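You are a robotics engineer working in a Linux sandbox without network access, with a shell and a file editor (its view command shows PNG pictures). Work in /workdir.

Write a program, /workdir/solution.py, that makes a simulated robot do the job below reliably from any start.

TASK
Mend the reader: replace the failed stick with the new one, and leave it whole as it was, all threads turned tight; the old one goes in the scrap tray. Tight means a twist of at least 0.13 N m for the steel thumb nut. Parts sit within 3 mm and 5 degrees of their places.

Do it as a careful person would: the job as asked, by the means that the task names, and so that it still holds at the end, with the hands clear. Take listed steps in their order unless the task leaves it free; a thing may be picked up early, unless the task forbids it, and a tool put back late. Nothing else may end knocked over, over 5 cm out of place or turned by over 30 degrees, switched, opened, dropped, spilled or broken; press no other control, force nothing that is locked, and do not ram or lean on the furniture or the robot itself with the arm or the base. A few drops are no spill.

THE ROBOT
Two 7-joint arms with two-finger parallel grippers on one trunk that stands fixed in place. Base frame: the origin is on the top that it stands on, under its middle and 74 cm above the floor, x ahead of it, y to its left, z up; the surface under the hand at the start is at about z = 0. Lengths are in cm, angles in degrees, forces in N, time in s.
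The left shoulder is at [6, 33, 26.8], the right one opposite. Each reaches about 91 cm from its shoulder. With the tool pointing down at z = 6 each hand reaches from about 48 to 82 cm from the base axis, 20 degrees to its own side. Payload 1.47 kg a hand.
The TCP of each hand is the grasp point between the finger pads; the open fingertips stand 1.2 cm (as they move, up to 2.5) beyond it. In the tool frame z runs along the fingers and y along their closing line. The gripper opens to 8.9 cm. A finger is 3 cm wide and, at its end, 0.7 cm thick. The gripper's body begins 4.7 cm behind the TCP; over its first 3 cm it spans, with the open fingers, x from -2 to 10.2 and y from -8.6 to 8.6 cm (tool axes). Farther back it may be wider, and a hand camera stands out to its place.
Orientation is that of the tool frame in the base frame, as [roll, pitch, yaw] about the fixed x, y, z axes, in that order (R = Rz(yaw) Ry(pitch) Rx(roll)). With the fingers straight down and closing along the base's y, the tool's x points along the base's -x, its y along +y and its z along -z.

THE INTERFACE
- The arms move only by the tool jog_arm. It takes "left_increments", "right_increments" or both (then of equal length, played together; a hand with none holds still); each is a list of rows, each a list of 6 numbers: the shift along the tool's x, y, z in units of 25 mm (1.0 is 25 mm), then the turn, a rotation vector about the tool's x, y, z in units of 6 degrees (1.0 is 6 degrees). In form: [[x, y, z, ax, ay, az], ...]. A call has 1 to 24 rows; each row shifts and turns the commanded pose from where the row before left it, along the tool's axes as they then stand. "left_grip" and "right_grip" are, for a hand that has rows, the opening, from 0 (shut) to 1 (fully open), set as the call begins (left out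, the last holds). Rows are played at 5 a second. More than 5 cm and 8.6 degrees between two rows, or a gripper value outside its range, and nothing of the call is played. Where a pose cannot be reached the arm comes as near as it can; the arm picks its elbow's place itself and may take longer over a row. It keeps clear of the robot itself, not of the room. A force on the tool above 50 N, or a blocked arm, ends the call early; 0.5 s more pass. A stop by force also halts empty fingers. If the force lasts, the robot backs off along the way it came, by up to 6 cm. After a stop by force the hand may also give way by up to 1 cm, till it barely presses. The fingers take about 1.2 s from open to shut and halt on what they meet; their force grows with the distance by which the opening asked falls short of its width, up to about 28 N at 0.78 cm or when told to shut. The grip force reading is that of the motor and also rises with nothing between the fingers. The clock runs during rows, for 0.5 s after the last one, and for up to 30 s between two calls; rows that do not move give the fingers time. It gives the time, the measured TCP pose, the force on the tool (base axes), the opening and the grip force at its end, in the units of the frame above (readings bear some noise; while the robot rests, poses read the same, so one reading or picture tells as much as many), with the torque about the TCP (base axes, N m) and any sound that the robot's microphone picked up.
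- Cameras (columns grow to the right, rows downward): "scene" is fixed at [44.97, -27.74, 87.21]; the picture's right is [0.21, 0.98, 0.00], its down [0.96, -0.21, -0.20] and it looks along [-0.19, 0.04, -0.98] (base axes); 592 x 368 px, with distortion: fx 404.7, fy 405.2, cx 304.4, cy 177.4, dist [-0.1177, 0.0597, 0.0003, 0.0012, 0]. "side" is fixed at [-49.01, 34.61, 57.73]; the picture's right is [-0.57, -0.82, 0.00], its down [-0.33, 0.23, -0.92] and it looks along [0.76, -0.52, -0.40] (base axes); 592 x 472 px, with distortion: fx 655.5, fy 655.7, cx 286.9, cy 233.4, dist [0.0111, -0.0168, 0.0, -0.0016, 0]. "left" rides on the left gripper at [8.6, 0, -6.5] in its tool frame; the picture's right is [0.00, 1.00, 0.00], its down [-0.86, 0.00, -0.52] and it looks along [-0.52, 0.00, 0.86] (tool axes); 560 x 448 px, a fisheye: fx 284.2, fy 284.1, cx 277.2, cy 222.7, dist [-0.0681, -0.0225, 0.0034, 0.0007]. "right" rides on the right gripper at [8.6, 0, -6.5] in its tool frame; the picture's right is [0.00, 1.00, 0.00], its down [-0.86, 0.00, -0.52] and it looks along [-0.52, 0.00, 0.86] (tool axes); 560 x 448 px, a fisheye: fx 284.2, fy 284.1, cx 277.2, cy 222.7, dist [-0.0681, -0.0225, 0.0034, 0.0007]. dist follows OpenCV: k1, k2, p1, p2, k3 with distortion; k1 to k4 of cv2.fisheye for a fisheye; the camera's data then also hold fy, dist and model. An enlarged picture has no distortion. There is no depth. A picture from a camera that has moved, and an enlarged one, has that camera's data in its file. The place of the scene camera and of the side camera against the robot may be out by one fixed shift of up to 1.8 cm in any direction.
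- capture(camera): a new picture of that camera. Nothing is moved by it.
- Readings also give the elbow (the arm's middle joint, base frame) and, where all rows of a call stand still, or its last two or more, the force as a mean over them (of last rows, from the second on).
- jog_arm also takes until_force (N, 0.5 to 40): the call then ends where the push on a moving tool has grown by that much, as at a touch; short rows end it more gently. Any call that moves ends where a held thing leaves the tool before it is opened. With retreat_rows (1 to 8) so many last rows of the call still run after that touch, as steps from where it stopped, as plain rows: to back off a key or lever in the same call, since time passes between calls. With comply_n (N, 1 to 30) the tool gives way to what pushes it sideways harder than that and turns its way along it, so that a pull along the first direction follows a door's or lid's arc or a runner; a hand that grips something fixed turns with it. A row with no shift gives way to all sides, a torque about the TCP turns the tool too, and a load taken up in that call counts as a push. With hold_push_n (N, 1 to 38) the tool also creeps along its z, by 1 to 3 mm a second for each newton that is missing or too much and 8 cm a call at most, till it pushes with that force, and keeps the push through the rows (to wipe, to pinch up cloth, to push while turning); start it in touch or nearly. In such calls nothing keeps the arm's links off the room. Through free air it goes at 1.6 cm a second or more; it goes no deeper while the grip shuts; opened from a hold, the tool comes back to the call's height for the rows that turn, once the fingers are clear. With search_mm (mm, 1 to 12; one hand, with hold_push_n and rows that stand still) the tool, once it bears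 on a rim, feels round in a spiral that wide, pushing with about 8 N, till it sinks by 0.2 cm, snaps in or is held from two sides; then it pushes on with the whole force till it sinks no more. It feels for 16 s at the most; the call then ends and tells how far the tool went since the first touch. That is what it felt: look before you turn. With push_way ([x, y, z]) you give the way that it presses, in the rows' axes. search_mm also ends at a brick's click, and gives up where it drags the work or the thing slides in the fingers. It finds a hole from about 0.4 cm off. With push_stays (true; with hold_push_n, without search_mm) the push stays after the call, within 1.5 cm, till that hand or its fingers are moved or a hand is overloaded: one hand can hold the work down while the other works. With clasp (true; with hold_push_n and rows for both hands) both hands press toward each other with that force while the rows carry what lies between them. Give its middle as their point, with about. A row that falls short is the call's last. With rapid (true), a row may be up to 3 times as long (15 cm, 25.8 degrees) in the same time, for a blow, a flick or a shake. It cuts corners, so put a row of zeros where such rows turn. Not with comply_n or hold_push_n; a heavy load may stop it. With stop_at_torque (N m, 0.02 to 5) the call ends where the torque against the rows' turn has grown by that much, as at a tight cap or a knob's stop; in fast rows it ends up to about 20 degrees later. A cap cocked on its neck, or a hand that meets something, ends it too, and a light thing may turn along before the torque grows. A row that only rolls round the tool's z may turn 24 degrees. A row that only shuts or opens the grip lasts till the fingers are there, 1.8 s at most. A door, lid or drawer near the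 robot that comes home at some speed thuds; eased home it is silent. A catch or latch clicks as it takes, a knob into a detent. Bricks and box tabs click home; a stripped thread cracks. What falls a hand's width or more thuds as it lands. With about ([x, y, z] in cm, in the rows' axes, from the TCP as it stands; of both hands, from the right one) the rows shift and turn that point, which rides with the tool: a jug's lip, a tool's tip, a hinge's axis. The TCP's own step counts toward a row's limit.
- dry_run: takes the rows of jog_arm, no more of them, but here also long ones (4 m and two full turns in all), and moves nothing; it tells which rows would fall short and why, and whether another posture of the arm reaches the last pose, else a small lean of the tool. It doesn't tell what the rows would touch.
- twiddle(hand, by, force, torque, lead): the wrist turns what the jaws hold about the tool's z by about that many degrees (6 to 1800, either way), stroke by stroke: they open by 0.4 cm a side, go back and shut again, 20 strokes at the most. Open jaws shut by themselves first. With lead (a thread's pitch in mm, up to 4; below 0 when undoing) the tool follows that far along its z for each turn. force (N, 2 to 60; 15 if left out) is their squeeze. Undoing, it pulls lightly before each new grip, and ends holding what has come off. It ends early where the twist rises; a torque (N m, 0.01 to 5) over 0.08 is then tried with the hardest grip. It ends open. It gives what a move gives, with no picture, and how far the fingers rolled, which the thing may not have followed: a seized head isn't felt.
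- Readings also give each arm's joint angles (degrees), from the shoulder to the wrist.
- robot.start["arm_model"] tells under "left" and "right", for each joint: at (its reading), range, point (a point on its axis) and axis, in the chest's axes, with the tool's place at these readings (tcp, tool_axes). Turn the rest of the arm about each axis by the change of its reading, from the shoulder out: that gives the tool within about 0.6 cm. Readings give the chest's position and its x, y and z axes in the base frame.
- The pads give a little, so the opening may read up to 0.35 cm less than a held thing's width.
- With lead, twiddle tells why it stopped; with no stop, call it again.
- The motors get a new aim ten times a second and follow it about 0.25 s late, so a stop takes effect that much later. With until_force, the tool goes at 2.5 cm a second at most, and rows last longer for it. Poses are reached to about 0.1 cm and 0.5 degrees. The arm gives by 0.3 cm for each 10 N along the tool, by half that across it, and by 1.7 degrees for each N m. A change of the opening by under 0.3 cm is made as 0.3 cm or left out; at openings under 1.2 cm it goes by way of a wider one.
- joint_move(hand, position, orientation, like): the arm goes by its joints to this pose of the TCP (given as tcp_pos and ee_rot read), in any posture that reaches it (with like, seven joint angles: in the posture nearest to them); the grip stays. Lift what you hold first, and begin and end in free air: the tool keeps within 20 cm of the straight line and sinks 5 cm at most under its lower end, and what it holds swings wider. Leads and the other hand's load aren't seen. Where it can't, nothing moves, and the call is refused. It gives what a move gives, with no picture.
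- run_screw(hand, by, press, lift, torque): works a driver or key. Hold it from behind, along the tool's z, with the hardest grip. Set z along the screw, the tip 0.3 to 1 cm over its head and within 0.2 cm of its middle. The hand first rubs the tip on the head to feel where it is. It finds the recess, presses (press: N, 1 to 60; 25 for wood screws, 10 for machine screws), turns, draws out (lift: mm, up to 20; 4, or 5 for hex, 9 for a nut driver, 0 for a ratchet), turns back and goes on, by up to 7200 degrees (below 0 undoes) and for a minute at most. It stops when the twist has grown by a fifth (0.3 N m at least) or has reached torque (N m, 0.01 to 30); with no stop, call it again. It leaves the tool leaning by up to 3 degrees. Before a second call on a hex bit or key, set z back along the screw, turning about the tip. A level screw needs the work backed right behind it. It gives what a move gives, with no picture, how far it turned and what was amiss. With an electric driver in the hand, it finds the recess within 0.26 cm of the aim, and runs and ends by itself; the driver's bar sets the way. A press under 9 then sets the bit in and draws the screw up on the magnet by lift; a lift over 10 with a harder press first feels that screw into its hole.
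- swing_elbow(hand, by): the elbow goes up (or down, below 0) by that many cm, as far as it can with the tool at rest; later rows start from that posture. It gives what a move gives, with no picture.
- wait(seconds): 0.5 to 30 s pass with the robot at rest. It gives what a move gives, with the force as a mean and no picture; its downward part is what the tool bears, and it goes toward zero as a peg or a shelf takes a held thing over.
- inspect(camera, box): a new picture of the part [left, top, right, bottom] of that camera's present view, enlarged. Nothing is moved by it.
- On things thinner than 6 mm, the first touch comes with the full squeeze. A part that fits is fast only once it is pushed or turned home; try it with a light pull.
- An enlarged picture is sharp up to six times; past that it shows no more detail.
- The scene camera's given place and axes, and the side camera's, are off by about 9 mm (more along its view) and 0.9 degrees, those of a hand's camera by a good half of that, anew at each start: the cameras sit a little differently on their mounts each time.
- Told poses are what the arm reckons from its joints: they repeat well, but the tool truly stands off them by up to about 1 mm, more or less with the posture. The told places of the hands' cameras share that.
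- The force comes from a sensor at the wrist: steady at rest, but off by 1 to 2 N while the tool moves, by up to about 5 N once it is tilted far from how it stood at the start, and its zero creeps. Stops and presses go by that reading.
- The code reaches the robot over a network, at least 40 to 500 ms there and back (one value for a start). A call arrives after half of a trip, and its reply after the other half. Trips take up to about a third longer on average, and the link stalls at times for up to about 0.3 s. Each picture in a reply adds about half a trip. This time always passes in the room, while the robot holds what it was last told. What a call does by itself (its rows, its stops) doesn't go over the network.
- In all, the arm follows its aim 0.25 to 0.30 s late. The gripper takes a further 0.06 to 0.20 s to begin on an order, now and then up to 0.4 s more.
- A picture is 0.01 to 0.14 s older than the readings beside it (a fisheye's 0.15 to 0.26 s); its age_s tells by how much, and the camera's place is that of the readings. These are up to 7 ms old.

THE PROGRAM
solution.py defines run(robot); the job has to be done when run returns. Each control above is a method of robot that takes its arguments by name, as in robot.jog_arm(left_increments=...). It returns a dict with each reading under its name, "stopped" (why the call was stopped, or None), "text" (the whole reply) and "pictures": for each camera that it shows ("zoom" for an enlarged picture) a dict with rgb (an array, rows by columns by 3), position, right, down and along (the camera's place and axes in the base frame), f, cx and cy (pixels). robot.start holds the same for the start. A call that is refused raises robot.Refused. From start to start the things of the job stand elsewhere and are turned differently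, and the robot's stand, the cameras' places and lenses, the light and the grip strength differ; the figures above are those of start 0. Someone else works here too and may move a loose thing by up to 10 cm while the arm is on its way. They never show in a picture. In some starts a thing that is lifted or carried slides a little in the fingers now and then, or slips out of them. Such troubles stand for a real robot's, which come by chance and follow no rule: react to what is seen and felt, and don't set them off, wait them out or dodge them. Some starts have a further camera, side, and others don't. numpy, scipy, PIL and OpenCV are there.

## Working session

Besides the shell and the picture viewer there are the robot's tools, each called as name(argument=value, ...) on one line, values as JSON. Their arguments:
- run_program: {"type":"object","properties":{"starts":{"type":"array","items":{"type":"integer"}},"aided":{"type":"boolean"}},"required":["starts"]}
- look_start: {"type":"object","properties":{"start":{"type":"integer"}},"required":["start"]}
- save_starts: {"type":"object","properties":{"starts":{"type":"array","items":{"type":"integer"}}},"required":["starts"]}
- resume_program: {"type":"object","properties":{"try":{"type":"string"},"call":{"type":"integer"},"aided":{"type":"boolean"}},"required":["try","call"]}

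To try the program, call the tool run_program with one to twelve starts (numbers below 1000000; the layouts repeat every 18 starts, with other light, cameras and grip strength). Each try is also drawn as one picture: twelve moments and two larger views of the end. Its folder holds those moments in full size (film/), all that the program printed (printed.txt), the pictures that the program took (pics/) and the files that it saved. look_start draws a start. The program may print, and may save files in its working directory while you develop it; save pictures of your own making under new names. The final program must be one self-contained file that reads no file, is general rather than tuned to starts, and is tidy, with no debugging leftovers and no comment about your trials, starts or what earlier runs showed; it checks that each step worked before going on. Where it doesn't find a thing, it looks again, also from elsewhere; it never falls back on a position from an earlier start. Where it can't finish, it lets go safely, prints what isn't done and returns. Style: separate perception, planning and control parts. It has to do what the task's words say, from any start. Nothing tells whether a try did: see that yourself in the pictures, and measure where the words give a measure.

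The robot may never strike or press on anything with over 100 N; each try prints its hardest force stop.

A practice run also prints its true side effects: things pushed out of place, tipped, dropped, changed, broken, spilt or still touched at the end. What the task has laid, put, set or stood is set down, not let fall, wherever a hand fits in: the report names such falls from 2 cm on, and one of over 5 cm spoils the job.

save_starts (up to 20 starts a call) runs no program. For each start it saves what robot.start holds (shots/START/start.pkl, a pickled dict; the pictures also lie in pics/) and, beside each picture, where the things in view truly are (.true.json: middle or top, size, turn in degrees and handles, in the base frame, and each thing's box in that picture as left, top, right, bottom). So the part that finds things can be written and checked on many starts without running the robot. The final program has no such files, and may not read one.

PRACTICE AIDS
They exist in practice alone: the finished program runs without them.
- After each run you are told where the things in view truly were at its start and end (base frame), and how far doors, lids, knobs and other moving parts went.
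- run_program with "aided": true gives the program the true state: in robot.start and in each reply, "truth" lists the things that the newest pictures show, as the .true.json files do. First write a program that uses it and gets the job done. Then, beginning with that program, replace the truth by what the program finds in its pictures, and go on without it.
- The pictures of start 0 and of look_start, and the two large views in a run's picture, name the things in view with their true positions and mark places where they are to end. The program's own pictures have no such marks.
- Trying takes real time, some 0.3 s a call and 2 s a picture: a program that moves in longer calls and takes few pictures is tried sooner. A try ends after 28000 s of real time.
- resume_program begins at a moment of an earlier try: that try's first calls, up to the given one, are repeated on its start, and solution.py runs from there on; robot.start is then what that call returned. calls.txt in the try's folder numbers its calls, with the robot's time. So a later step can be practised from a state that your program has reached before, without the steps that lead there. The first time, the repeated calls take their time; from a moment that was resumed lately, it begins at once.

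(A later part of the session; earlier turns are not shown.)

```bash
cd /workdir && ls -la . src dev && cat src/00_head.py src/10_parts.py
```

```text
.:
total 40
drwxr-xr-x  8 agent agent 4096 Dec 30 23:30 .
drwxr-xr-x 22 root  root  4096 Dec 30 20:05 ..
drwxr-xr-x  3 agent agent 4096 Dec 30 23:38 dev
drwxr-xr-x  2 agent agent 4096 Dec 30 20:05 pics
drwxr-xr-x 25 agent agent 4096 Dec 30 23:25 runs
drwxr-xr-x 20 agent agent 4096 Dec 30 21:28 shots
-rw-r--r--  1 agent agent  827 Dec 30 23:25 solution.py
drwxr-xr-x  2 agent agent 4096 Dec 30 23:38 src
drwxr-xr-x  3 agent agent 4096 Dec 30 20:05 start0

dev:
total 9004
drwxr-xr-x 3 agent agent    4096 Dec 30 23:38 .
drwxr-xr-x 8 agent agent    4096 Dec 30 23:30 ..
drwxr-xr-x 2 agent agent    4096 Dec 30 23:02 __pycache__
-rw-r--r-- 1 agent agent    7133 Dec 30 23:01 lib.py
-rw-r--r-- 1 agent agent 2971824 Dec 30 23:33 m.png
-rw-r--r-- 1 agent agent    1915 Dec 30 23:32 m1.py
-rw-r--r-- 1 agent agent    4784 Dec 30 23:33 m2.pkl
-rw-r--r-- 1 agent agent    3691 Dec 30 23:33 m2.py
-rw-r--r-- 1 agent agent    3867 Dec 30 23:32 measure.py
-rw-r--r-- 1 agent agent     728 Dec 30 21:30 mont.py
-rw-r--r-- 1 agent agent     278 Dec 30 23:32 mount_r1.pkl
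-rw-r--r-- 1 agent agent    1259 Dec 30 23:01 prof.py
-rw-r--r-- 1 agent agent 3046696 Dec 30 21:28 scenes0.png
-rw-r--r-- 1 agent agent 3130999 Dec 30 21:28 scenes1.png
-rw-r--r-- 1 agent agent    3520 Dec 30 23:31 shapes0.py
-rw-r--r-- 1 agent agent     902 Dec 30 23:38 t_search.py
-rw-r--r-- 1 agent agent     667 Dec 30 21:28 truth.py

src:
total 48
drwxr-xr-x 2 agent agent  4096 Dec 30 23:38 .
drwxr-xr-x 8 agent agent  4096 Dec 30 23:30 ..
-rw-r--r-- 1 agent agent  4394 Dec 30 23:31 00_head.py
-rw-r--r-- 1 agent agent 10608 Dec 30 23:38 10_parts.py
-rw-r--r-- 1 agent agent 10670 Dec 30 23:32 20_vision.py
-rw-r--r-- 1 agent agent  6003 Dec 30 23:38 25_search.py
"""Mends the M.2 stick reader: takes it apart, swaps the stick and builds it up again.

Lengths are in cm, angles in degrees, forces in N.  Poses are 4 x 4 matrices in the
robot's base frame.  The file has five parts: geometry, part models, perception,
planning and control; the job itself is at the end.
"""
import itertools

import cv2
import numpy as np
from scipy.spatial.transform import Rotation

HANDS = ("left", "right")


class Failure(Exception):
    """A step did not work."""


# ======================================================================================
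# Geometry
# ======================================================================================

def shift(x=0.0, y=0.0, z=0.0):
    pose = np.eye(4)
    pose[:3, 3] = x, y, z
    return pose


def turn(x=0.0, y=0.0, z=0.0):
    """The pose of a rotation vector given in degrees."""
    pose = np.eye(4)
    pose[:3, :3] = Rotation.from_rotvec(np.radians([x, y, z])).as_matrix()
    return pose


def flat(x, y, z, yaw):
    return shift(x, y, z) @ turn(z=yaw)


def nudge(pose, step):
    """The pose moved by [x, y, z, ax, ay, az] along and about its own axes."""
    return pose @ shift(*step[:3]) @ turn(*step[3:])


def inverse(pose):
    back = np.eye(4)
    back[:3, :3] = pose[:3, :3].T
    back[:3, 3] = -pose[:3, :3].T @ pose[:3, 3]
    return back


def between(start, end):
    """The step that nudges one pose into another."""
    change = inverse(start) @ end
    return np.r_[change[:3, 3], np.degrees(Rotation.from_matrix(change[:3, :3]).as_rotvec())]


def apart(first, second):
    """Distance and angle between two poses."""
    step = between(first, second)
    return np.linalg.norm(step[:3]), np.linalg.norm(step[3:])


def carry(pose, points):
    return np.asarray(points, float) @ pose[:3, :3].T + pose[:3, 3]


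def place_of(pose):
    return pose[:3, 3].copy()


def yaw_of(pose):
    return np.degrees(np.arctan2(pose[1, 0], pose[0, 0]))


def lean_of(pose):
    """Angle between the pose's z and the vertical."""
    return np.degrees(np.arccos(np.clip(pose[2, 2], -1, 1)))


def raised(pose, height):
    return shift(z=height) @ pose


def wrap(angle):
    return (angle + 180) % 360 - 180


def unit(vectors):
    return vectors / np.maximum(np.linalg.norm(vectors, axis=-1, keepdims=True), 1e-9)


def pointing_down(azimuth, tilt=0.0):
    """A tool with its camera toward the azimuth; tilt > 0 leans the wrist to that side."""
    return turn(z=azimuth) @ turn(y=tilt) @ turn(x=180)


def rectangle(x0, x1, half):
    return np.array([[x0, -half], [x1, -half], [x1, half], [x0, half]], float)


def polygon(x, y, radius, sides=16, phase=0.0):
    angles = np.radians(phase) + np.arange(sides) * 2 * np.pi / sides
    return np.c_[x + radius * np.cos(angles), y + radius * np.sin(angles)]


class Solid:
    """A convex body, as the half spaces normal . point <= offset."""

    def __init__(self, normals, offsets):
        self.normals, self.offsets = normals, offsets

    @classmethod
    def prism(cls, outline, bottom, top):
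        sides = np.roll(outline, -1, 0) - outline
        normals = unit(np.c_[sides[:, 1], -sides[:, 0], np.zeros(len(sides))])
        offsets = (normals[:, :2] * outline).sum(1)
        return cls(np.vstack([normals, [0, 0, 1], [0, 0, -1]]), np.r_[offsets, top, -bottom])

    @classmethod
    def box(cls, x, y, z):
        return cls(np.vstack([np.eye(3), -np.eye(3)]),
                   np.array([x[1], y[1], z[1], -x[0], -y[0], -z[0]], float))

    def moved(self, pose):
        normals = self.normals @ pose[:3, :3].T
        return Solid(normals, self.offsets + normals @ pose[:3, 3])

    def grown(self, margin):
        return Solid(self.normals, self.offsets + margin)

    def distance(self, points):
        """A lower bound of each point's distance; below 0 inside."""
        return (points @ self.normals.T - self.offsets).max(-1)

    def hides(self, points, eye):
        """Whether the body lies between each point and the eye."""
        near = points @ self.normals.T - self.offsets + 0.004
        far = self.normals @ eye - self.offsets + 0.004
        slope = far - near
        crossing = -near / np.where(np.abs(slope) < 1e-9, 1e-9, slope)
        enters = np.where(slope < 0, crossing, 0).max(1)
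        leaves = np.where(slope >= 0, crossing, 1).min(1)
        return np.maximum(enters, 0) < np.minimum(leaves, 1)


# ======================================================================================
# Part models.  Each part's frame lies under its middle, x along it; the reader's x
# points to the socket.
# ======================================================================================

STUD_X, STUD_TOP, PLATE_TOP = 8.0, 3.9, 1.2
NUTS = ("rear nut", "front nut")
SEATS = {"old stick": shift(0.6, 0, 1.4), "new stick": shift(0.6, 0, 1.4), "plug": shift(-4.2, 0, 1.62),
         "heat sink": shift(z=2.2), "hood": shift(z=2.6),
         "rear nut": shift(-STUD_X, 0, 2.9), "front nut": shift(STUD_X, 0, 2.9)}
THREAD_LENGTH = 0.5     # a nut that has run off its thread rests this much above its seat
STICK_TRAVEL = 0.57     # a stick lifts out this far behind its seat
NUT_HEIGHT, STICK_HEIGHT, PIN_LENGTH, TRAY_FLOOR = 1.1, 0.8, 0.8, 0.4


class Shape:
    """What the cameras can see of a part: edges, round rods, solids and coloured spots.

    face: the height of the face by which it is best known from above.
    repeat: the turn after which it looks the same, 0 for a round part.
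    """

    def __init__(self, face, repeat, spacing=0.2):
        self.face, self.repeat, self.spacing = face, repeat, spacing
        self.points, self.tangents, self.weights = np.zeros((0, 3)), np.zeros((0, 3)), np.zeros(0)
        self.rods, self.blocks, self.solids, self.spots = [], [], [], {}

    @property
    def radius(self):
        return np.linalg.norm(self.points[:, :2], axis=1).max()

    def _add(self, points, tangents, weight):
        self.points = np.vstack([self.points, points])
        self.tangents = np.vstack([self.tangents, tangents])
        self.weights = np.r_[self.weights, np.full(len(points), weight)]

    def line(self, start, end, weight=1.0, trim=0.1):
        start, end = np.array(start, float), np.array(end, float)
        length, way = np.linalg.norm(end - start), unit(end - start)
        count = max(2, round((length - 2 * trim) / self.spacing))
        steps = trim + (np.arange(count) + 0.5) / count * (length - 2 * trim)
        self._add(start + steps[:, None] * way, np.tile(way, (count, 1)), weight)

    def loop(self, outline, z, weight=1.0, trim=0.1, sides=None):
        for side in range(len(outline)) if sides is None else sides:
            self.line([*outline[side], z], [*outline[(side + 1) % len(outline)], z], weight, trim)

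    def circle(self, x, y, z, radius, weight=1.0):
        ring = polygon(0, 0, 1, max(16, round(2 * np.pi * radius / self.spacing)), 4)
        self._add(np.c_[[x, y] + radius * ring, np.full(len(ring), z)],
                  np.c_[-ring[:, 1], ring[:, 0], np.zeros(len(ring))], weight)

    def rod(self, x, y, radius, bottom, top, weight=1.0):
        self.rods.append((np.array([x, y]), radius, bottom, top, weight))
        self.block(polygon(x, y, radius - 0.005), bottom, top)

    def block(self, outline, bottom, top):
        self.blocks.append((outline, bottom, top))
        self.solids.append(Solid.prism(outline, bottom, top))

    def slab(self, outline, bottom, top, trim=0.1):
        self.loop(outline, top, trim=trim)
        self.block(outline, bottom, top)

    def paint(self, colour, xs, ys, z):
        spots = np.array(list(itertools.product(xs, ys, [z])), float)
        self.spots[colour] = np.vstack([self.spots.get(colour, np.zeros((0, 3))), spots])

    def corners(self):
        return np.vstack([np.c_[outline, np.full(len(outline), z)]
                          for outline, bottom, top in self.blocks for z in (bottom, top)])

    def edges_for(self, eye):
        """All edge points with their tangents and weights; a rod's sides depend on the eye."""
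        points, tangents, weights = [self.points], [self.tangents], [self.weights]
        for middle, radius, bottom, top, weight in self.rods:
            toward = eye[:2] - middle
            if weight and np.linalg.norm(toward) > 4 * radius:
                heights = np.linspace(bottom + 0.1, top - 0.1, 8)
                for side in (-1, 1):
                    angle = np.arctan2(toward[1], toward[0]) + side * np.arccos(radius / np.linalg.norm(toward))
                    foot = middle + radius * np.array([np.cos(angle), np.sin(angle)])
                    points.append(np.c_[np.tile(foot, (8, 1)), heights])
                    tangents.append(np.tile([0.0, 0.0, 1.0], (8, 1)))
                    weights.append(np.full(8, weight))
        return np.vstack(points), np.vstack(tangents), np.concatenate(weights)

    def add(self, other, pose):
        """Takes in another shape that stands upright and unturned at this pose."""
        offset = place_of(pose)
        self.points = np.vstack([self.points, other.points + offset])
        self.tangents = np.vstack([self.tangents, other.tangents])
        self.weights = np.r_[self.weights, other.weights]
        self.rods += [(middle + offset[:2], radius, bottom + offset[2], top + offset[2], weight)
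                      for middle, radius, bottom, top, weight in other.rods]
        for outline, bottom, top in other.blocks:
            self.block(outline + offset[:2], bottom + offset[2], top + offset[2])
        for colour, spots in other.spots.items():
            self.spots[colour] = np.vstack([self.spots.get(colour, np.zeros((0, 3))), spots + offset])
        self.face = max(self.face, other.face + offset[2])


def base_shape():
    shape = Shape(PLATE_TOP, 360)
    shape.slab(rectangle(-9.4, 9.4, 3.3), 0, PLATE_TOP - 0.01)
    shape.loop(rectangle(-3.4, 6.6, 2.4), PLATE_TOP)
    shape.slab(rectangle(4.0, 4.8, 1.3), PLATE_TOP, 1.92)
    shape.paint("blue", np.linspace(-2.5, 6, 6), (-1.9, 1.9), PLATE_TOP)
    for x in (-STUD_X, STUD_X):
        shape.slab(polygon(x, 0, 0.6, 6, 30), PLATE_TOP, 2.2, trim=0.05)
        shape.rod(x, 0, 0.25, 2.2, STUD_TOP - 0.15)
        shape.block(polygon(x, 0, 0.17), STUD_TOP - 0.15, STUD_TOP)
    return shape


def sink_shape():
    shape = Shape(0.4, 180)
    shape.slab(rectangle(-9, 9, 2.2), 0, 0.4, trim=0.25)
    shape.loop(rectangle(-9, 9, 2.2), 0, 0.3, trim=0.25)
    shape.loop(rectangle(-3.1, 3.1, 2.15), 1.7, 0.5, sides=(0, 2))
    shape.block(rectangle(-3.1, 3.1, 2.15), 0.4, 1.7)
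    for side in (-1, 1):
        shape.circle(side * STUD_X, 0, 0.4, 0.295)
        shape.circle(side * 4.2, 0, 0.4, 0.85)
    shape.paint("grey", (-7, -6, 6, 7), (-1.5, 1.5), 0.4)
    return shape


def hood_shape():
    shape = Shape(2.4, 180)
    shape.slab(rectangle(-5.55, 5.55, 2.4), 0, 2.4, trim=0.2)
    shape.loop(rectangle(-2, 2, 2), 2.4)
    shape.slab(rectangle(-9, 9, 1.4), 0, 0.3, trim=0.2)
    shape.loop(rectangle(-9, 9, 1.4), 0, 0.3, trim=0.2)
    for side in (-1, 1):
        shape.circle(side * STUD_X, 0, 0.3, 0.295)
    shape.paint("blue", (-4.8, -3.8, -2.8, 2.8, 3.8, 4.8), (-1.6, 0, 1.6), 2.4)
    shape.paint("dark", (-1.3, 0, 1.3), (-1.3, 0, 1.3), 2.4)
    return shape


def nut_shape():
    shape = Shape(NUT_HEIGHT, 0, spacing=0.1)
    shape.circle(0, 0, NUT_HEIGHT, 1.02, 0.5)
    shape.circle(0, 0, NUT_HEIGHT, 0.28)
    shape.block(polygon(0, 0, 1.0), 0, NUT_HEIGHT)
    shape.paint("grey", (-0.5, 0.5), (-0.5, 0.5), NUT_HEIGHT)
    return shape


def plug_shape():
    shape = Shape(1.25, 0, spacing=0.1)
    shape.circle(0, 0, 1.21, 0.735, 0.5)
    shape.circle(0, 0, 0, 0.75, 0.5)
    shape.rod(0, 0, 0.75, 0, 1.2)
    shape.block(polygon(0, 0, 0.22), -PIN_LENGTH, 0)
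    shape.paint("yellow", (-0.3, 0, 0.3), (-0.3, 0, 0.3), 1.25)
    return shape


def stick_shape(label):
    shape = Shape(STICK_HEIGHT, 360, spacing=0.15)
    shape.slab(rectangle(-3.37, 3.4, 1.1), 0, STICK_HEIGHT - 0.01)
    shape.loop(rectangle(-3.0, 3.0, 0.95), STICK_HEIGHT - 0.01)
    shape.loop(rectangle(-4.38, -3.37, 1.1), 0.22, sides=(0, 2, 3))
    shape.block(rectangle(-4.38, -3.37, 1.1), 0.1, 0.22)
    shape.block(rectangle(3.4, 3.82, 0.95), 0.1, 0.22)
    shape.paint(label, (-2.75, 2.75), (-0.6, 0, 0.6), STICK_HEIGHT)
    shape.paint("green", (-4.2, -3.9), (-0.7, 0, 0.7), 0.22)
    return shape


def tray_shape():
    shape = Shape(2.2, 180, spacing=0.3)
    shape.loop(rectangle(-6.5, 6.5, 3.75), 2.2, trim=1.0)
    shape.block(rectangle(-6.3, 6.3, 3.55), 0, TRAY_FLOOR)
    for side in (-1, 1):
        shape.block(rectangle(-6.4, 6.4, 0.15) + [0, side * 3.5], 0, 2.1)
        shape.block(rectangle(-0.15, 0.15, 3.6) + [side * 6.25, 0], 0, 2.1)
    shape.paint("red", np.linspace(-5.5, 5.5, 6), (-2.8, 2.8), 2.2)
    shape.paint("red", (-5.5, 5.5), (-1, 1), 2.2)
    return shape


SHAPES = {"reader": base_shape(), "heat sink": sink_shape(), "hood": hood_shape(), "plug": plug_shape(),
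          "rear nut": nut_shape(), "front nut": nut_shape(), "tray": tray_shape(),
          "old stick": stick_shape("red"), "new stick": stick_shape("green")}


def reader_shape(fitted):
    """The base with these parts in their seats."""
    shape = base_shape()
    for name in fitted:
        shape.add(SHAPES[name], SEATS[name])
    return shape


def finger_reach(opening):
    """How far the fingertips stand beyond the TCP."""
    return np.sqrt(5.5 ** 2 - (opening / 2 - 0.9) ** 2) - 3.0


def hand_boxes(opening):
    """The hand as boxes (x, y, z) in the tool frame: four for the fingers, then the rest."""
    tip, half = finger_reach(opening), opening / 2
    knuckle = 5.3 + 0.38 * opening
    boxes = []
    for side in (-1, 1):
        boxes.append(((-1.6, 1.6), sorted((side * half, side * (half + 0.75))), (tip - 4.7, tip)))
        boxes.append(((-0.9, 0.9), sorted((side * half, side * (half + 1.6))), (tip - 4.7, tip - 1.15)))
    return boxes + [((-1.8, 1.8), (-half - 2.2, half + 2.2), (-5.0, tip - 3.8)),
                    ((-1.8, 1.8), (-knuckle, knuckle), (-8.5, -4.0)),
                    ((-2.9, 2.9), (-5.2, 5.2), (-8.5, -4.7)),
                    ((-3.8, 3.8), (-5.3, 5.3), (-18.5, -8.5)),
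                    ((-5.7, -3.4), (-2.2, 2.2), (-12.7, -8.5)),
                    ((3.8, 8.0), (-0.6, 0.6), (-14.0, -8.5)),
                    ((7.4, 11.2), (-1.8, 1.8), (-10.5, -6.8)),
                    ((-3.9, 3.9), (-3.9, 3.9), (-29.5, -18.5))]


def hand_solids(tool, opening):
    return [Solid.box(*box).moved(tool) for box in hand_boxes(opening)]


def hand_points(opening, spacing):
    """Points along the edges of the hand's boxes."""
    points = []
    for box in hand_boxes(opening):
        axes = [np.linspace(low, high, int((high - low) / spacing) + 2) for low, high in box]
        grid = np.array(list(itertools.product(*axes)))
        outer = sum(np.isin(grid[:, k], box[k]) * 1 for k in range(3))
        points.append(grid[outer >= 2])
    return np.vstack(points)
```

```bash
cd /workdir && cat src/20_vision.py src/25_search.py
```

```text
# ======================================================================================
# Perception
# ======================================================================================

def camera_pose(picture):
    pose = np.eye(4)
    axes = np.column_stack([picture["right"], picture["down"], picture["along"]])
    pose[:3, :3] = Rotation.from_matrix(axes).as_matrix()
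    pose[:3, 3] = picture["position"]
    return pose


class View:
    """A picture, the camera that took it and the bodies that may stand in its way."""

    def __init__(self, picture, pose, screens=(), tool=None):
        self.lens = {key: value for key, value in picture.items() if key != "rgb"}
        self.rgb = np.ascontiguousarray(picture["rgb"])
        self.pose, self.screens, self.tool = pose, list(screens), tool
        self.size = np.array(self.rgb.shape[1::-1])
        self.smooth = cv2.GaussianBlur(self.rgb.astype(np.float32), (0, 0), 1.0)

    @property
    def eye(self):
        return self.pose[:3, 3]

    def project(self, points):
        return project(self.lens, self.pose, points)

    def scale(self, point):
        """Pixels for each cm at this point."""
        return self.lens["f"] / np.linalg.norm(point - self.eye)

    def sees(self, points, solids=(), border=3):
        pixels = self.project(points)
        seen = ((pixels > border) & (pixels < self.size - 1 - border)).all(1)
        seen &= unit(points - self.eye) @ self.pose[:3, 2] > 0.45
        for solid in itertools.chain(solids, self.screens):
            seen[seen] = ~solid.hides(points[seen], self.eye)
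        return seen

    def colours(self, pixels):
        """The smoothed colours at an array of pixels of shape (rows, columns, 2)."""
        return cv2.remap(self.smooth, pixels.astype(np.float32), None, cv2.INTER_LINEAR,
                         borderMode=cv2.BORDER_REPLICATE)


def project(lens, pose, points):
    local = (points - pose[:3, 3]) @ pose[:3, :3]
    xy = local[..., :2] / np.maximum(local[..., 2:], 1e-3)
    model, k = lens.get("model"), lens.get("dist")
    if model == "fisheye":
        radius = np.maximum(np.linalg.norm(xy, axis=-1, keepdims=True), 1e-9)
        angle = np.arctan(radius)
        xy = xy / radius * angle * np.polyval([k[3], k[2], k[1], k[0], 1], angle ** 2)
    elif k is not None:
        x, y = xy[..., 0], xy[..., 1]
        square = np.minimum(x * x + y * y, 4.0)
        gain = np.polyval([k[4], k[1], k[0], 1], square)
        xy = np.stack([x * gain + 2 * k[2] * x * y + k[3] * (square + 2 * x * x),
                       y * gain + k[2] * (square + 2 * y * y) + 2 * k[3] * x * y], -1)
    return xy * [lens["f"], lens.get("fy", lens["f"])] + [lens["cx"], lens["cy"]]


class Outline:
    """The edge points of a shape that one view shows, and the picture's contrast across them."""

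    PITCH = 0.5     # pixels between the samples across an edge

    def __init__(self, view, shape, pose, reach, others=()):
        points, tangents, weights = shape.edges_for(carry(inverse(pose), view.eye))
        world = carry(pose, points)
        solids = [solid.moved(pose) for solid in shape.solids] + list(others)
        seen = view.sees(world, solids)
        self.view, self.points, self.weights = view, points[seen], weights[seen]
        self.share = weights[seen].sum() / weights.sum()
        self.pixels = view.project(world[seen])
        along = unit(view.project(world[seen] + 0.01 * tangents[seen] @ pose[:3, :3].T) - self.pixels)
        self.normals = np.c_[-along[:, 1], along[:, 0]]
        self.half = int(np.ceil((reach + 3) / self.PITCH))
        self.offsets = np.arange(-self.half, self.half + 1) * self.PITCH
        self.contrast = np.zeros((len(self.points), len(self.offsets)), np.float32)
        if len(self.points):
            across = self.pixels[:, None] + self.offsets[None, :, None] * self.normals[:, None]
            colours = np.mean([view.colours(across + step * along[:, None]) for step in (-2, 0, 2)], 0)
            slope = np.gradient(colours, self.PITCH, axis=1)
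            self.contrast = np.linalg.norm(slope, axis=2) / np.sqrt(3)

    def offsets_at(self, pose, camera=None):
        """How far each point lies across its edge, in pixels, for another pose or camera."""
        camera = self.view.pose if camera is None else camera
        pixels = project(self.view.lens, camera, carry(pose, self.points))
        return ((pixels - self.pixels) * self.normals).sum(1)

    def rates(self, pose):
        """The change of those offsets with each of the pose's six steps."""
        here = self.offsets_at(pose)
        return np.column_stack([(self.offsets_at(nudge(pose, 0.01 * axis)) - here) / 0.01
                                for axis in np.eye(6)])

    def ridges(self, width):
        """Near 1 on an edge of the picture, falling off within that many pixels."""
        strength = self.contrast / (self.contrast + 3.0) * self.peaks()
        span = int(2 * width / self.PITCH) + 1
        spread = np.zeros_like(strength)
        padded = np.pad(strength, ((0, 0), (span, span)))
        for k in range(-span, span + 1):
            fade = np.exp(-0.5 * (k * self.PITCH / width) ** 2)
            spread = np.maximum(spread, fade * padded[:, span + k:span + k + strength.shape[1]])
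        return spread

    def peaks(self):
        c = self.contrast
        found = np.zeros(c.shape, bool)
        found[:, 1:-1] = (c[:, 1:-1] >= c[:, :-2]) & (c[:, 1:-1] > c[:, 2:]) & (c[:, 1:-1] > 1.2)
        return found

    def nearest_edges(self, offsets, width):
        """For each point the offset of the likeliest edge near it, and that edge's strength."""
        c, rows = self.contrast, np.arange(len(self.contrast))
        merit = np.sqrt(c) * self.peaks() * np.exp(-0.5 * ((self.offsets - offsets[:, None]) / width) ** 2)
        best = np.clip(merit.argmax(1), 1, c.shape[1] - 2)
        before, peak, after = c[rows, best - 1], c[rows, best], c[rows, best + 1]
        fine = 0.5 * (before - after) / np.minimum(before - 2 * peak + after, -1e-6)
        strength = np.where(merit[rows, best] > 0.02, peak / (peak + 3.0), 0)
        return self.offsets[best] + np.clip(fine, -1, 1) * self.PITCH, strength


class Fit:
    """A shape's pose, the share of its edges that was in view and the share of those found."""

    def __init__(self, pose, seen=0.0, found=0.0):
        self.pose, self.seen, self.found = pose, seen, found


def best_on_grid(outlines, pose, spans, count):
    """The pose within the spans of its six steps that puts the most points on edges."""
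    axes = [np.linspace(-span, span, count) if span else [0.0] for span in spans]
    steps = np.array(list(itertools.product(*axes)), np.float32)
    score = np.zeros(len(steps))
    for outline in outlines:
        rates = outline.rates(pose).astype(np.float32)
        cell = np.sqrt(((rates * np.array(spans) / (count - 1)) ** 2).sum(1).mean())
        ridges = outline.ridges(max(cell, 1.0)) * outline.weights[:, None]
        index = np.rint(rates @ steps.T / outline.PITCH).astype(np.int32) + outline.half
        score += np.take_along_axis(ridges, np.clip(index, 0, 2 * outline.half), 1).sum(0)
    return nudge(pose, steps[score.argmax()])


def robust_weights(misses, strength, width):
    return strength / (1 + (misses / (0.5 * width)) ** 2) ** 2


def fit_shape(views, shape, guess, spans, slack=(0, 0, 0, 0, 0, 0), others=()):
    """Finds a shape near a guess.

    spans: how far to search along the guess's six steps (four of them at most).
    slack: how far the remaining steps are likely to be off.
    """
    def outlines_at(pose, lengths):
        reach = np.hypot(np.linalg.norm(lengths[:3]), np.radians(max(lengths[3:])) * shape.radius)
        made = [Outline(view, shape, pose, 5 + 1.3 * reach * view.scale(place_of(pose)), others)
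                for view in views]
        return [outline for outline in made if len(outline.points) >= 8]

    pose, spans = guess, np.array(spans, float)
    count = 17 if np.count_nonzero(spans) <= 3 else 11
    for lengths in (spans, spans / 3, spans / 9):
        outlines = outlines_at(pose, lengths)
        if not outlines:
            return Fit(guess)
        pose = best_on_grid(outlines, pose, lengths, count)
    outlines = outlines_at(pose, np.zeros(6))
    if not outlines:
        return Fit(guess)
    prior = 1 / np.maximum(np.maximum(spans, slack), 1e-5) ** 2
    for width in (3.0, 2.5, 2.0, 1.5, 1.5, 1.2):
        normal, pull = np.diag(prior), -prior * between(guess, pose)
        for outline in outlines:
            offsets, rates = outline.offsets_at(pose), outline.rates(pose)
            edges, strength = outline.nearest_edges(offsets, width)
            weights = 0.3 * outline.weights * robust_weights(edges - offsets, strength, width)
            normal = normal + rates.T @ (rates * weights[:, None])
            pull = pull + rates.T @ (weights * (edges - offsets))
        pose = nudge(pose, np.linalg.solve(normal, pull))
    found = total = 0.0
    for outline in outlines:
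        offsets = outline.offsets_at(pose)
        tolerance = max(1.0, 0.03 * outline.view.scale(place_of(pose)))
        edges, strength = outline.nearest_edges(offsets, tolerance)
        found += outline.weights[(np.abs(edges - offsets) < tolerance) & (strength > 0.35)].sum()
        total += outline.weights.sum()
    return Fit(pose, max(outline.share for outline in outlines), found / total)


def fit_mount(views, shape, poses, mount):
    """A hand camera's pose on its tool, from views of one shape at rest.

    poses: the shape's pose as each view alone gives it with the mount as it stands.
    """
    matches = []
    for view, pose in zip(views, poses):
        outline = Outline(view, shape, pose, 4)
        edges, strength = outline.nearest_edges(np.zeros(len(outline.points)), 1.5)
        matches.append((outline, edges, outline.weights * robust_weights(edges, strength, 1.5)))
    start = flat(*np.mean([place_of(pose)[:2] for pose in poses], 0), 0, yaw_of(poses[0]))

    def unpack(x):
        return nudge(mount, x[:6]), nudge(start, [x[6], x[7], 0, 0, 0, x[8]])

    def misses(x):
        camera, pose = unpack(x)
        return np.concatenate([np.sqrt(weights) * (outline.offsets_at(pose, outline.view.tool @ camera) - edges)
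                               for outline, edges, weights in matches])

    x = np.zeros(9)
    for _ in range(5):
        here = misses(x)
        rates = np.column_stack([(misses(x + 0.01 * axis) - here) / 0.01 for axis in np.eye(9)])
        x = x - np.linalg.solve(rates.T @ rates + np.eye(9), rates.T @ here + x)
    return (*unpack(x), np.sqrt(np.mean(misses(x) ** 2)))


def ramp(values, low, high):
    return np.clip((values - low) / (high - low), 0, 1)


def likeness(colours, name):
    """How well an array of RGB values, rows by columns by 3, has the named colour."""
    hue, saturation, value = cv2.split(cv2.cvtColor(colours.astype(np.float32) / 255, cv2.COLOR_RGB2HSV))
    if name == "dark":
        return ramp(value, 0.5, 0.35) * ramp(saturation * value, 0.2, 0.12)
    if name == "grey":
        return ramp(saturation, 0.35, 0.2) * ramp(value, 0.1, 0.2)
    middle, spread, least = {"blue": (220, 18, 0.42), "red": (358, 14, 0.3),
                             "green": (140, 28, 0.22), "yellow": (48, 12, 0.3)}[name]
    return ramp(np.abs(wrap(hue - middle)), spread + 8, spread) * ramp(saturation, least - 0.08, least + 0.08)


def colour_match(view, shape, pose, others=()):
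    """How well the shape's spots that are in view have their colours, from 0 to 1."""
    solids = [solid.moved(pose) for solid in shape.solids] + list(others)
    scores = []
    for colour, spots in shape.spots.items():
        points = carry(pose, spots + [0, 0, 0.02])
        points = points[view.sees(points, solids)]
        if len(points):
            scores.append(likeness(view.colours(view.project(points)[None]), colour)[0])
    return np.concatenate(scores).mean() if scores else 0.0


class Grid:
    """A lattice of places on a level plane; rows run along y and columns along x."""

    def __init__(self, low, high, step):
        self.low, self.step = np.array(low[:2], float), step
        self.xs, self.ys = (np.arange(low[k], high[k], step) for k in (0, 1))
        self.shape = len(self.ys), len(self.xs)

    def points(self, z=0.0):
        x, y = np.meshgrid(self.xs, self.ys)
        return np.dstack([x, y, np.full(x.shape, z)])

    def cells(self, points):
        return (points[..., :2] - self.low) / self.step

    def read(self, values, points):
        cells = np.rint(self.cells(points)).astype(int)
        return values[np.clip(cells[..., 1], 0, self.shape[0] - 1), np.clip(cells[..., 0], 0, self.shape[1] - 1)]

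    def fill(self, values, points, value):
        """Sets the cells under the points' convex hull."""
        hull = cv2.convexHull(np.rint(16 * self.cells(points)).astype(np.int32))
        cv2.fillConvexPoly(values, hull, float(value), shift=4)

    def disc(self, radius):
        size = 2 * int(round(radius / self.step)) + 1
        return cv2.getStructuringElement(cv2.MORPH_ELLIPSE, (size, size))

    def picture(self, view, z):
        """The view's colours on the plane at this height, and where the view shows that plane."""
        points = self.points(z)
        seen = view.sees(points.reshape(-1, 3)).reshape(self.shape)
        return view.colours(view.project(points)), seen


def search(view, shape, z, middle, reach, count=3):
    """The likeliest poses of a shape that lies level at height z, anywhere within reach."""
    step = 0.1 if shape.radius < 2 else 0.2 if shape.radius < 6 else 0.3
    margin = int(shape.radius / step) + 3
    half = reach + margin * step
    grid = Grid(np.array(middle[:2]) - half, np.array(middle[:2]) + half, step)
    colours, seen = grid.picture(view, z + shape.face)
    dx, dy = (cv2.Sobel(colours, cv2.CV_32F, *order, scale=1 / 8) for order in ((1, 0), (0, 1)))
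    energy = (dx * dx + dy * dy).mean(2) + 1e-6
    gain = seen / energy * np.sqrt(energy) / (np.sqrt(energy) + 4)
    doubled = [cv2.GaussianBlur((gain * part.mean(2)).astype(np.float32), (0, 0), 0.8)
               for part in (dx * dx - dy * dy, 2 * dx * dy)]
    tints = {name: (likeness(colours, name) * seen).astype(np.float32) for name in shape.spots}

    def on_face(points):
        return np.abs(points[:, 2] - shape.face) < 0.7

    edges = np.flatnonzero(on_face(shape.points))
    edges = edges[np.linspace(0, len(edges) - 1, min(len(edges), 70)).astype(int)]
    spots = [(name, spot) for name, points in shape.spots.items() for spot in points[on_face(points)]]
    rows, columns = grid.shape[0] - 2 * margin, grid.shape[1] - 2 * margin

    def window(values, point):
        column, row = np.rint(point[:2] / step).astype(int) + margin
        return values[row:row + rows, column:column + columns]

    best, best_yaw = np.full((rows, columns), -9.0), np.zeros((rows, columns))
    for yaw in np.arange(0, max(shape.repeat, 1), 4 if shape.radius > 6 else 8):
        rotation = turn(z=yaw)
        score = np.zeros((rows, columns), np.float32)
        for point, tangent in zip(carry(rotation, shape.points[edges]), carry(rotation, shape.tangents[edges])):
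            angle = 2 * np.arctan2(tangent[0], -tangent[1])
            score += window(doubled[0], point) * np.float32(np.cos(angle) / len(edges))
            score += window(doubled[1], point) * np.float32(np.sin(angle) / len(edges))
        for name, spot in spots:
            score += window(tints[name], carry(rotation, spot)) * np.float32(0.6 / len(spots))
        best_yaw[score > best] = yaw
        best = np.maximum(best, score)
    poses = []
    for _ in range(count):
        row, column = np.unravel_index(best.argmax(), best.shape)
        poses.append(flat(grid.xs[column + margin], grid.ys[row + margin], z, best_yaw[row, column]))
        cv2.circle(best, (int(column), int(row)), int(2 / step), -9.0, -1)
    return poses


def identify(view, shape, guess, others=()):
    """Fits a shape at a rough pose, either way round, and rates it from 0 to 1."""
    spans = (0.7, 0.7, 0, 0, 0, 5 if shape.repeat else 0)
    starts = [guess]
    if shape.repeat == 360:
        middle = (shape.points[:, 0].min() + shape.points[:, 0].max()) / 2
        starts += [guess @ turn(z=180), guess @ shift(2 * middle) @ turn(z=180)][:2 if abs(middle) > 0.2 else 1]
    rated = []
    for start in starts:
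        fit = fit_shape([view], shape, start, spans, others=others)
        rated.append((fit.found * colour_match(view, shape, fit.pose, others) * min(1, fit.seen / 0.4), fit))
    return max(rated, key=lambda pair: pair[0])
```

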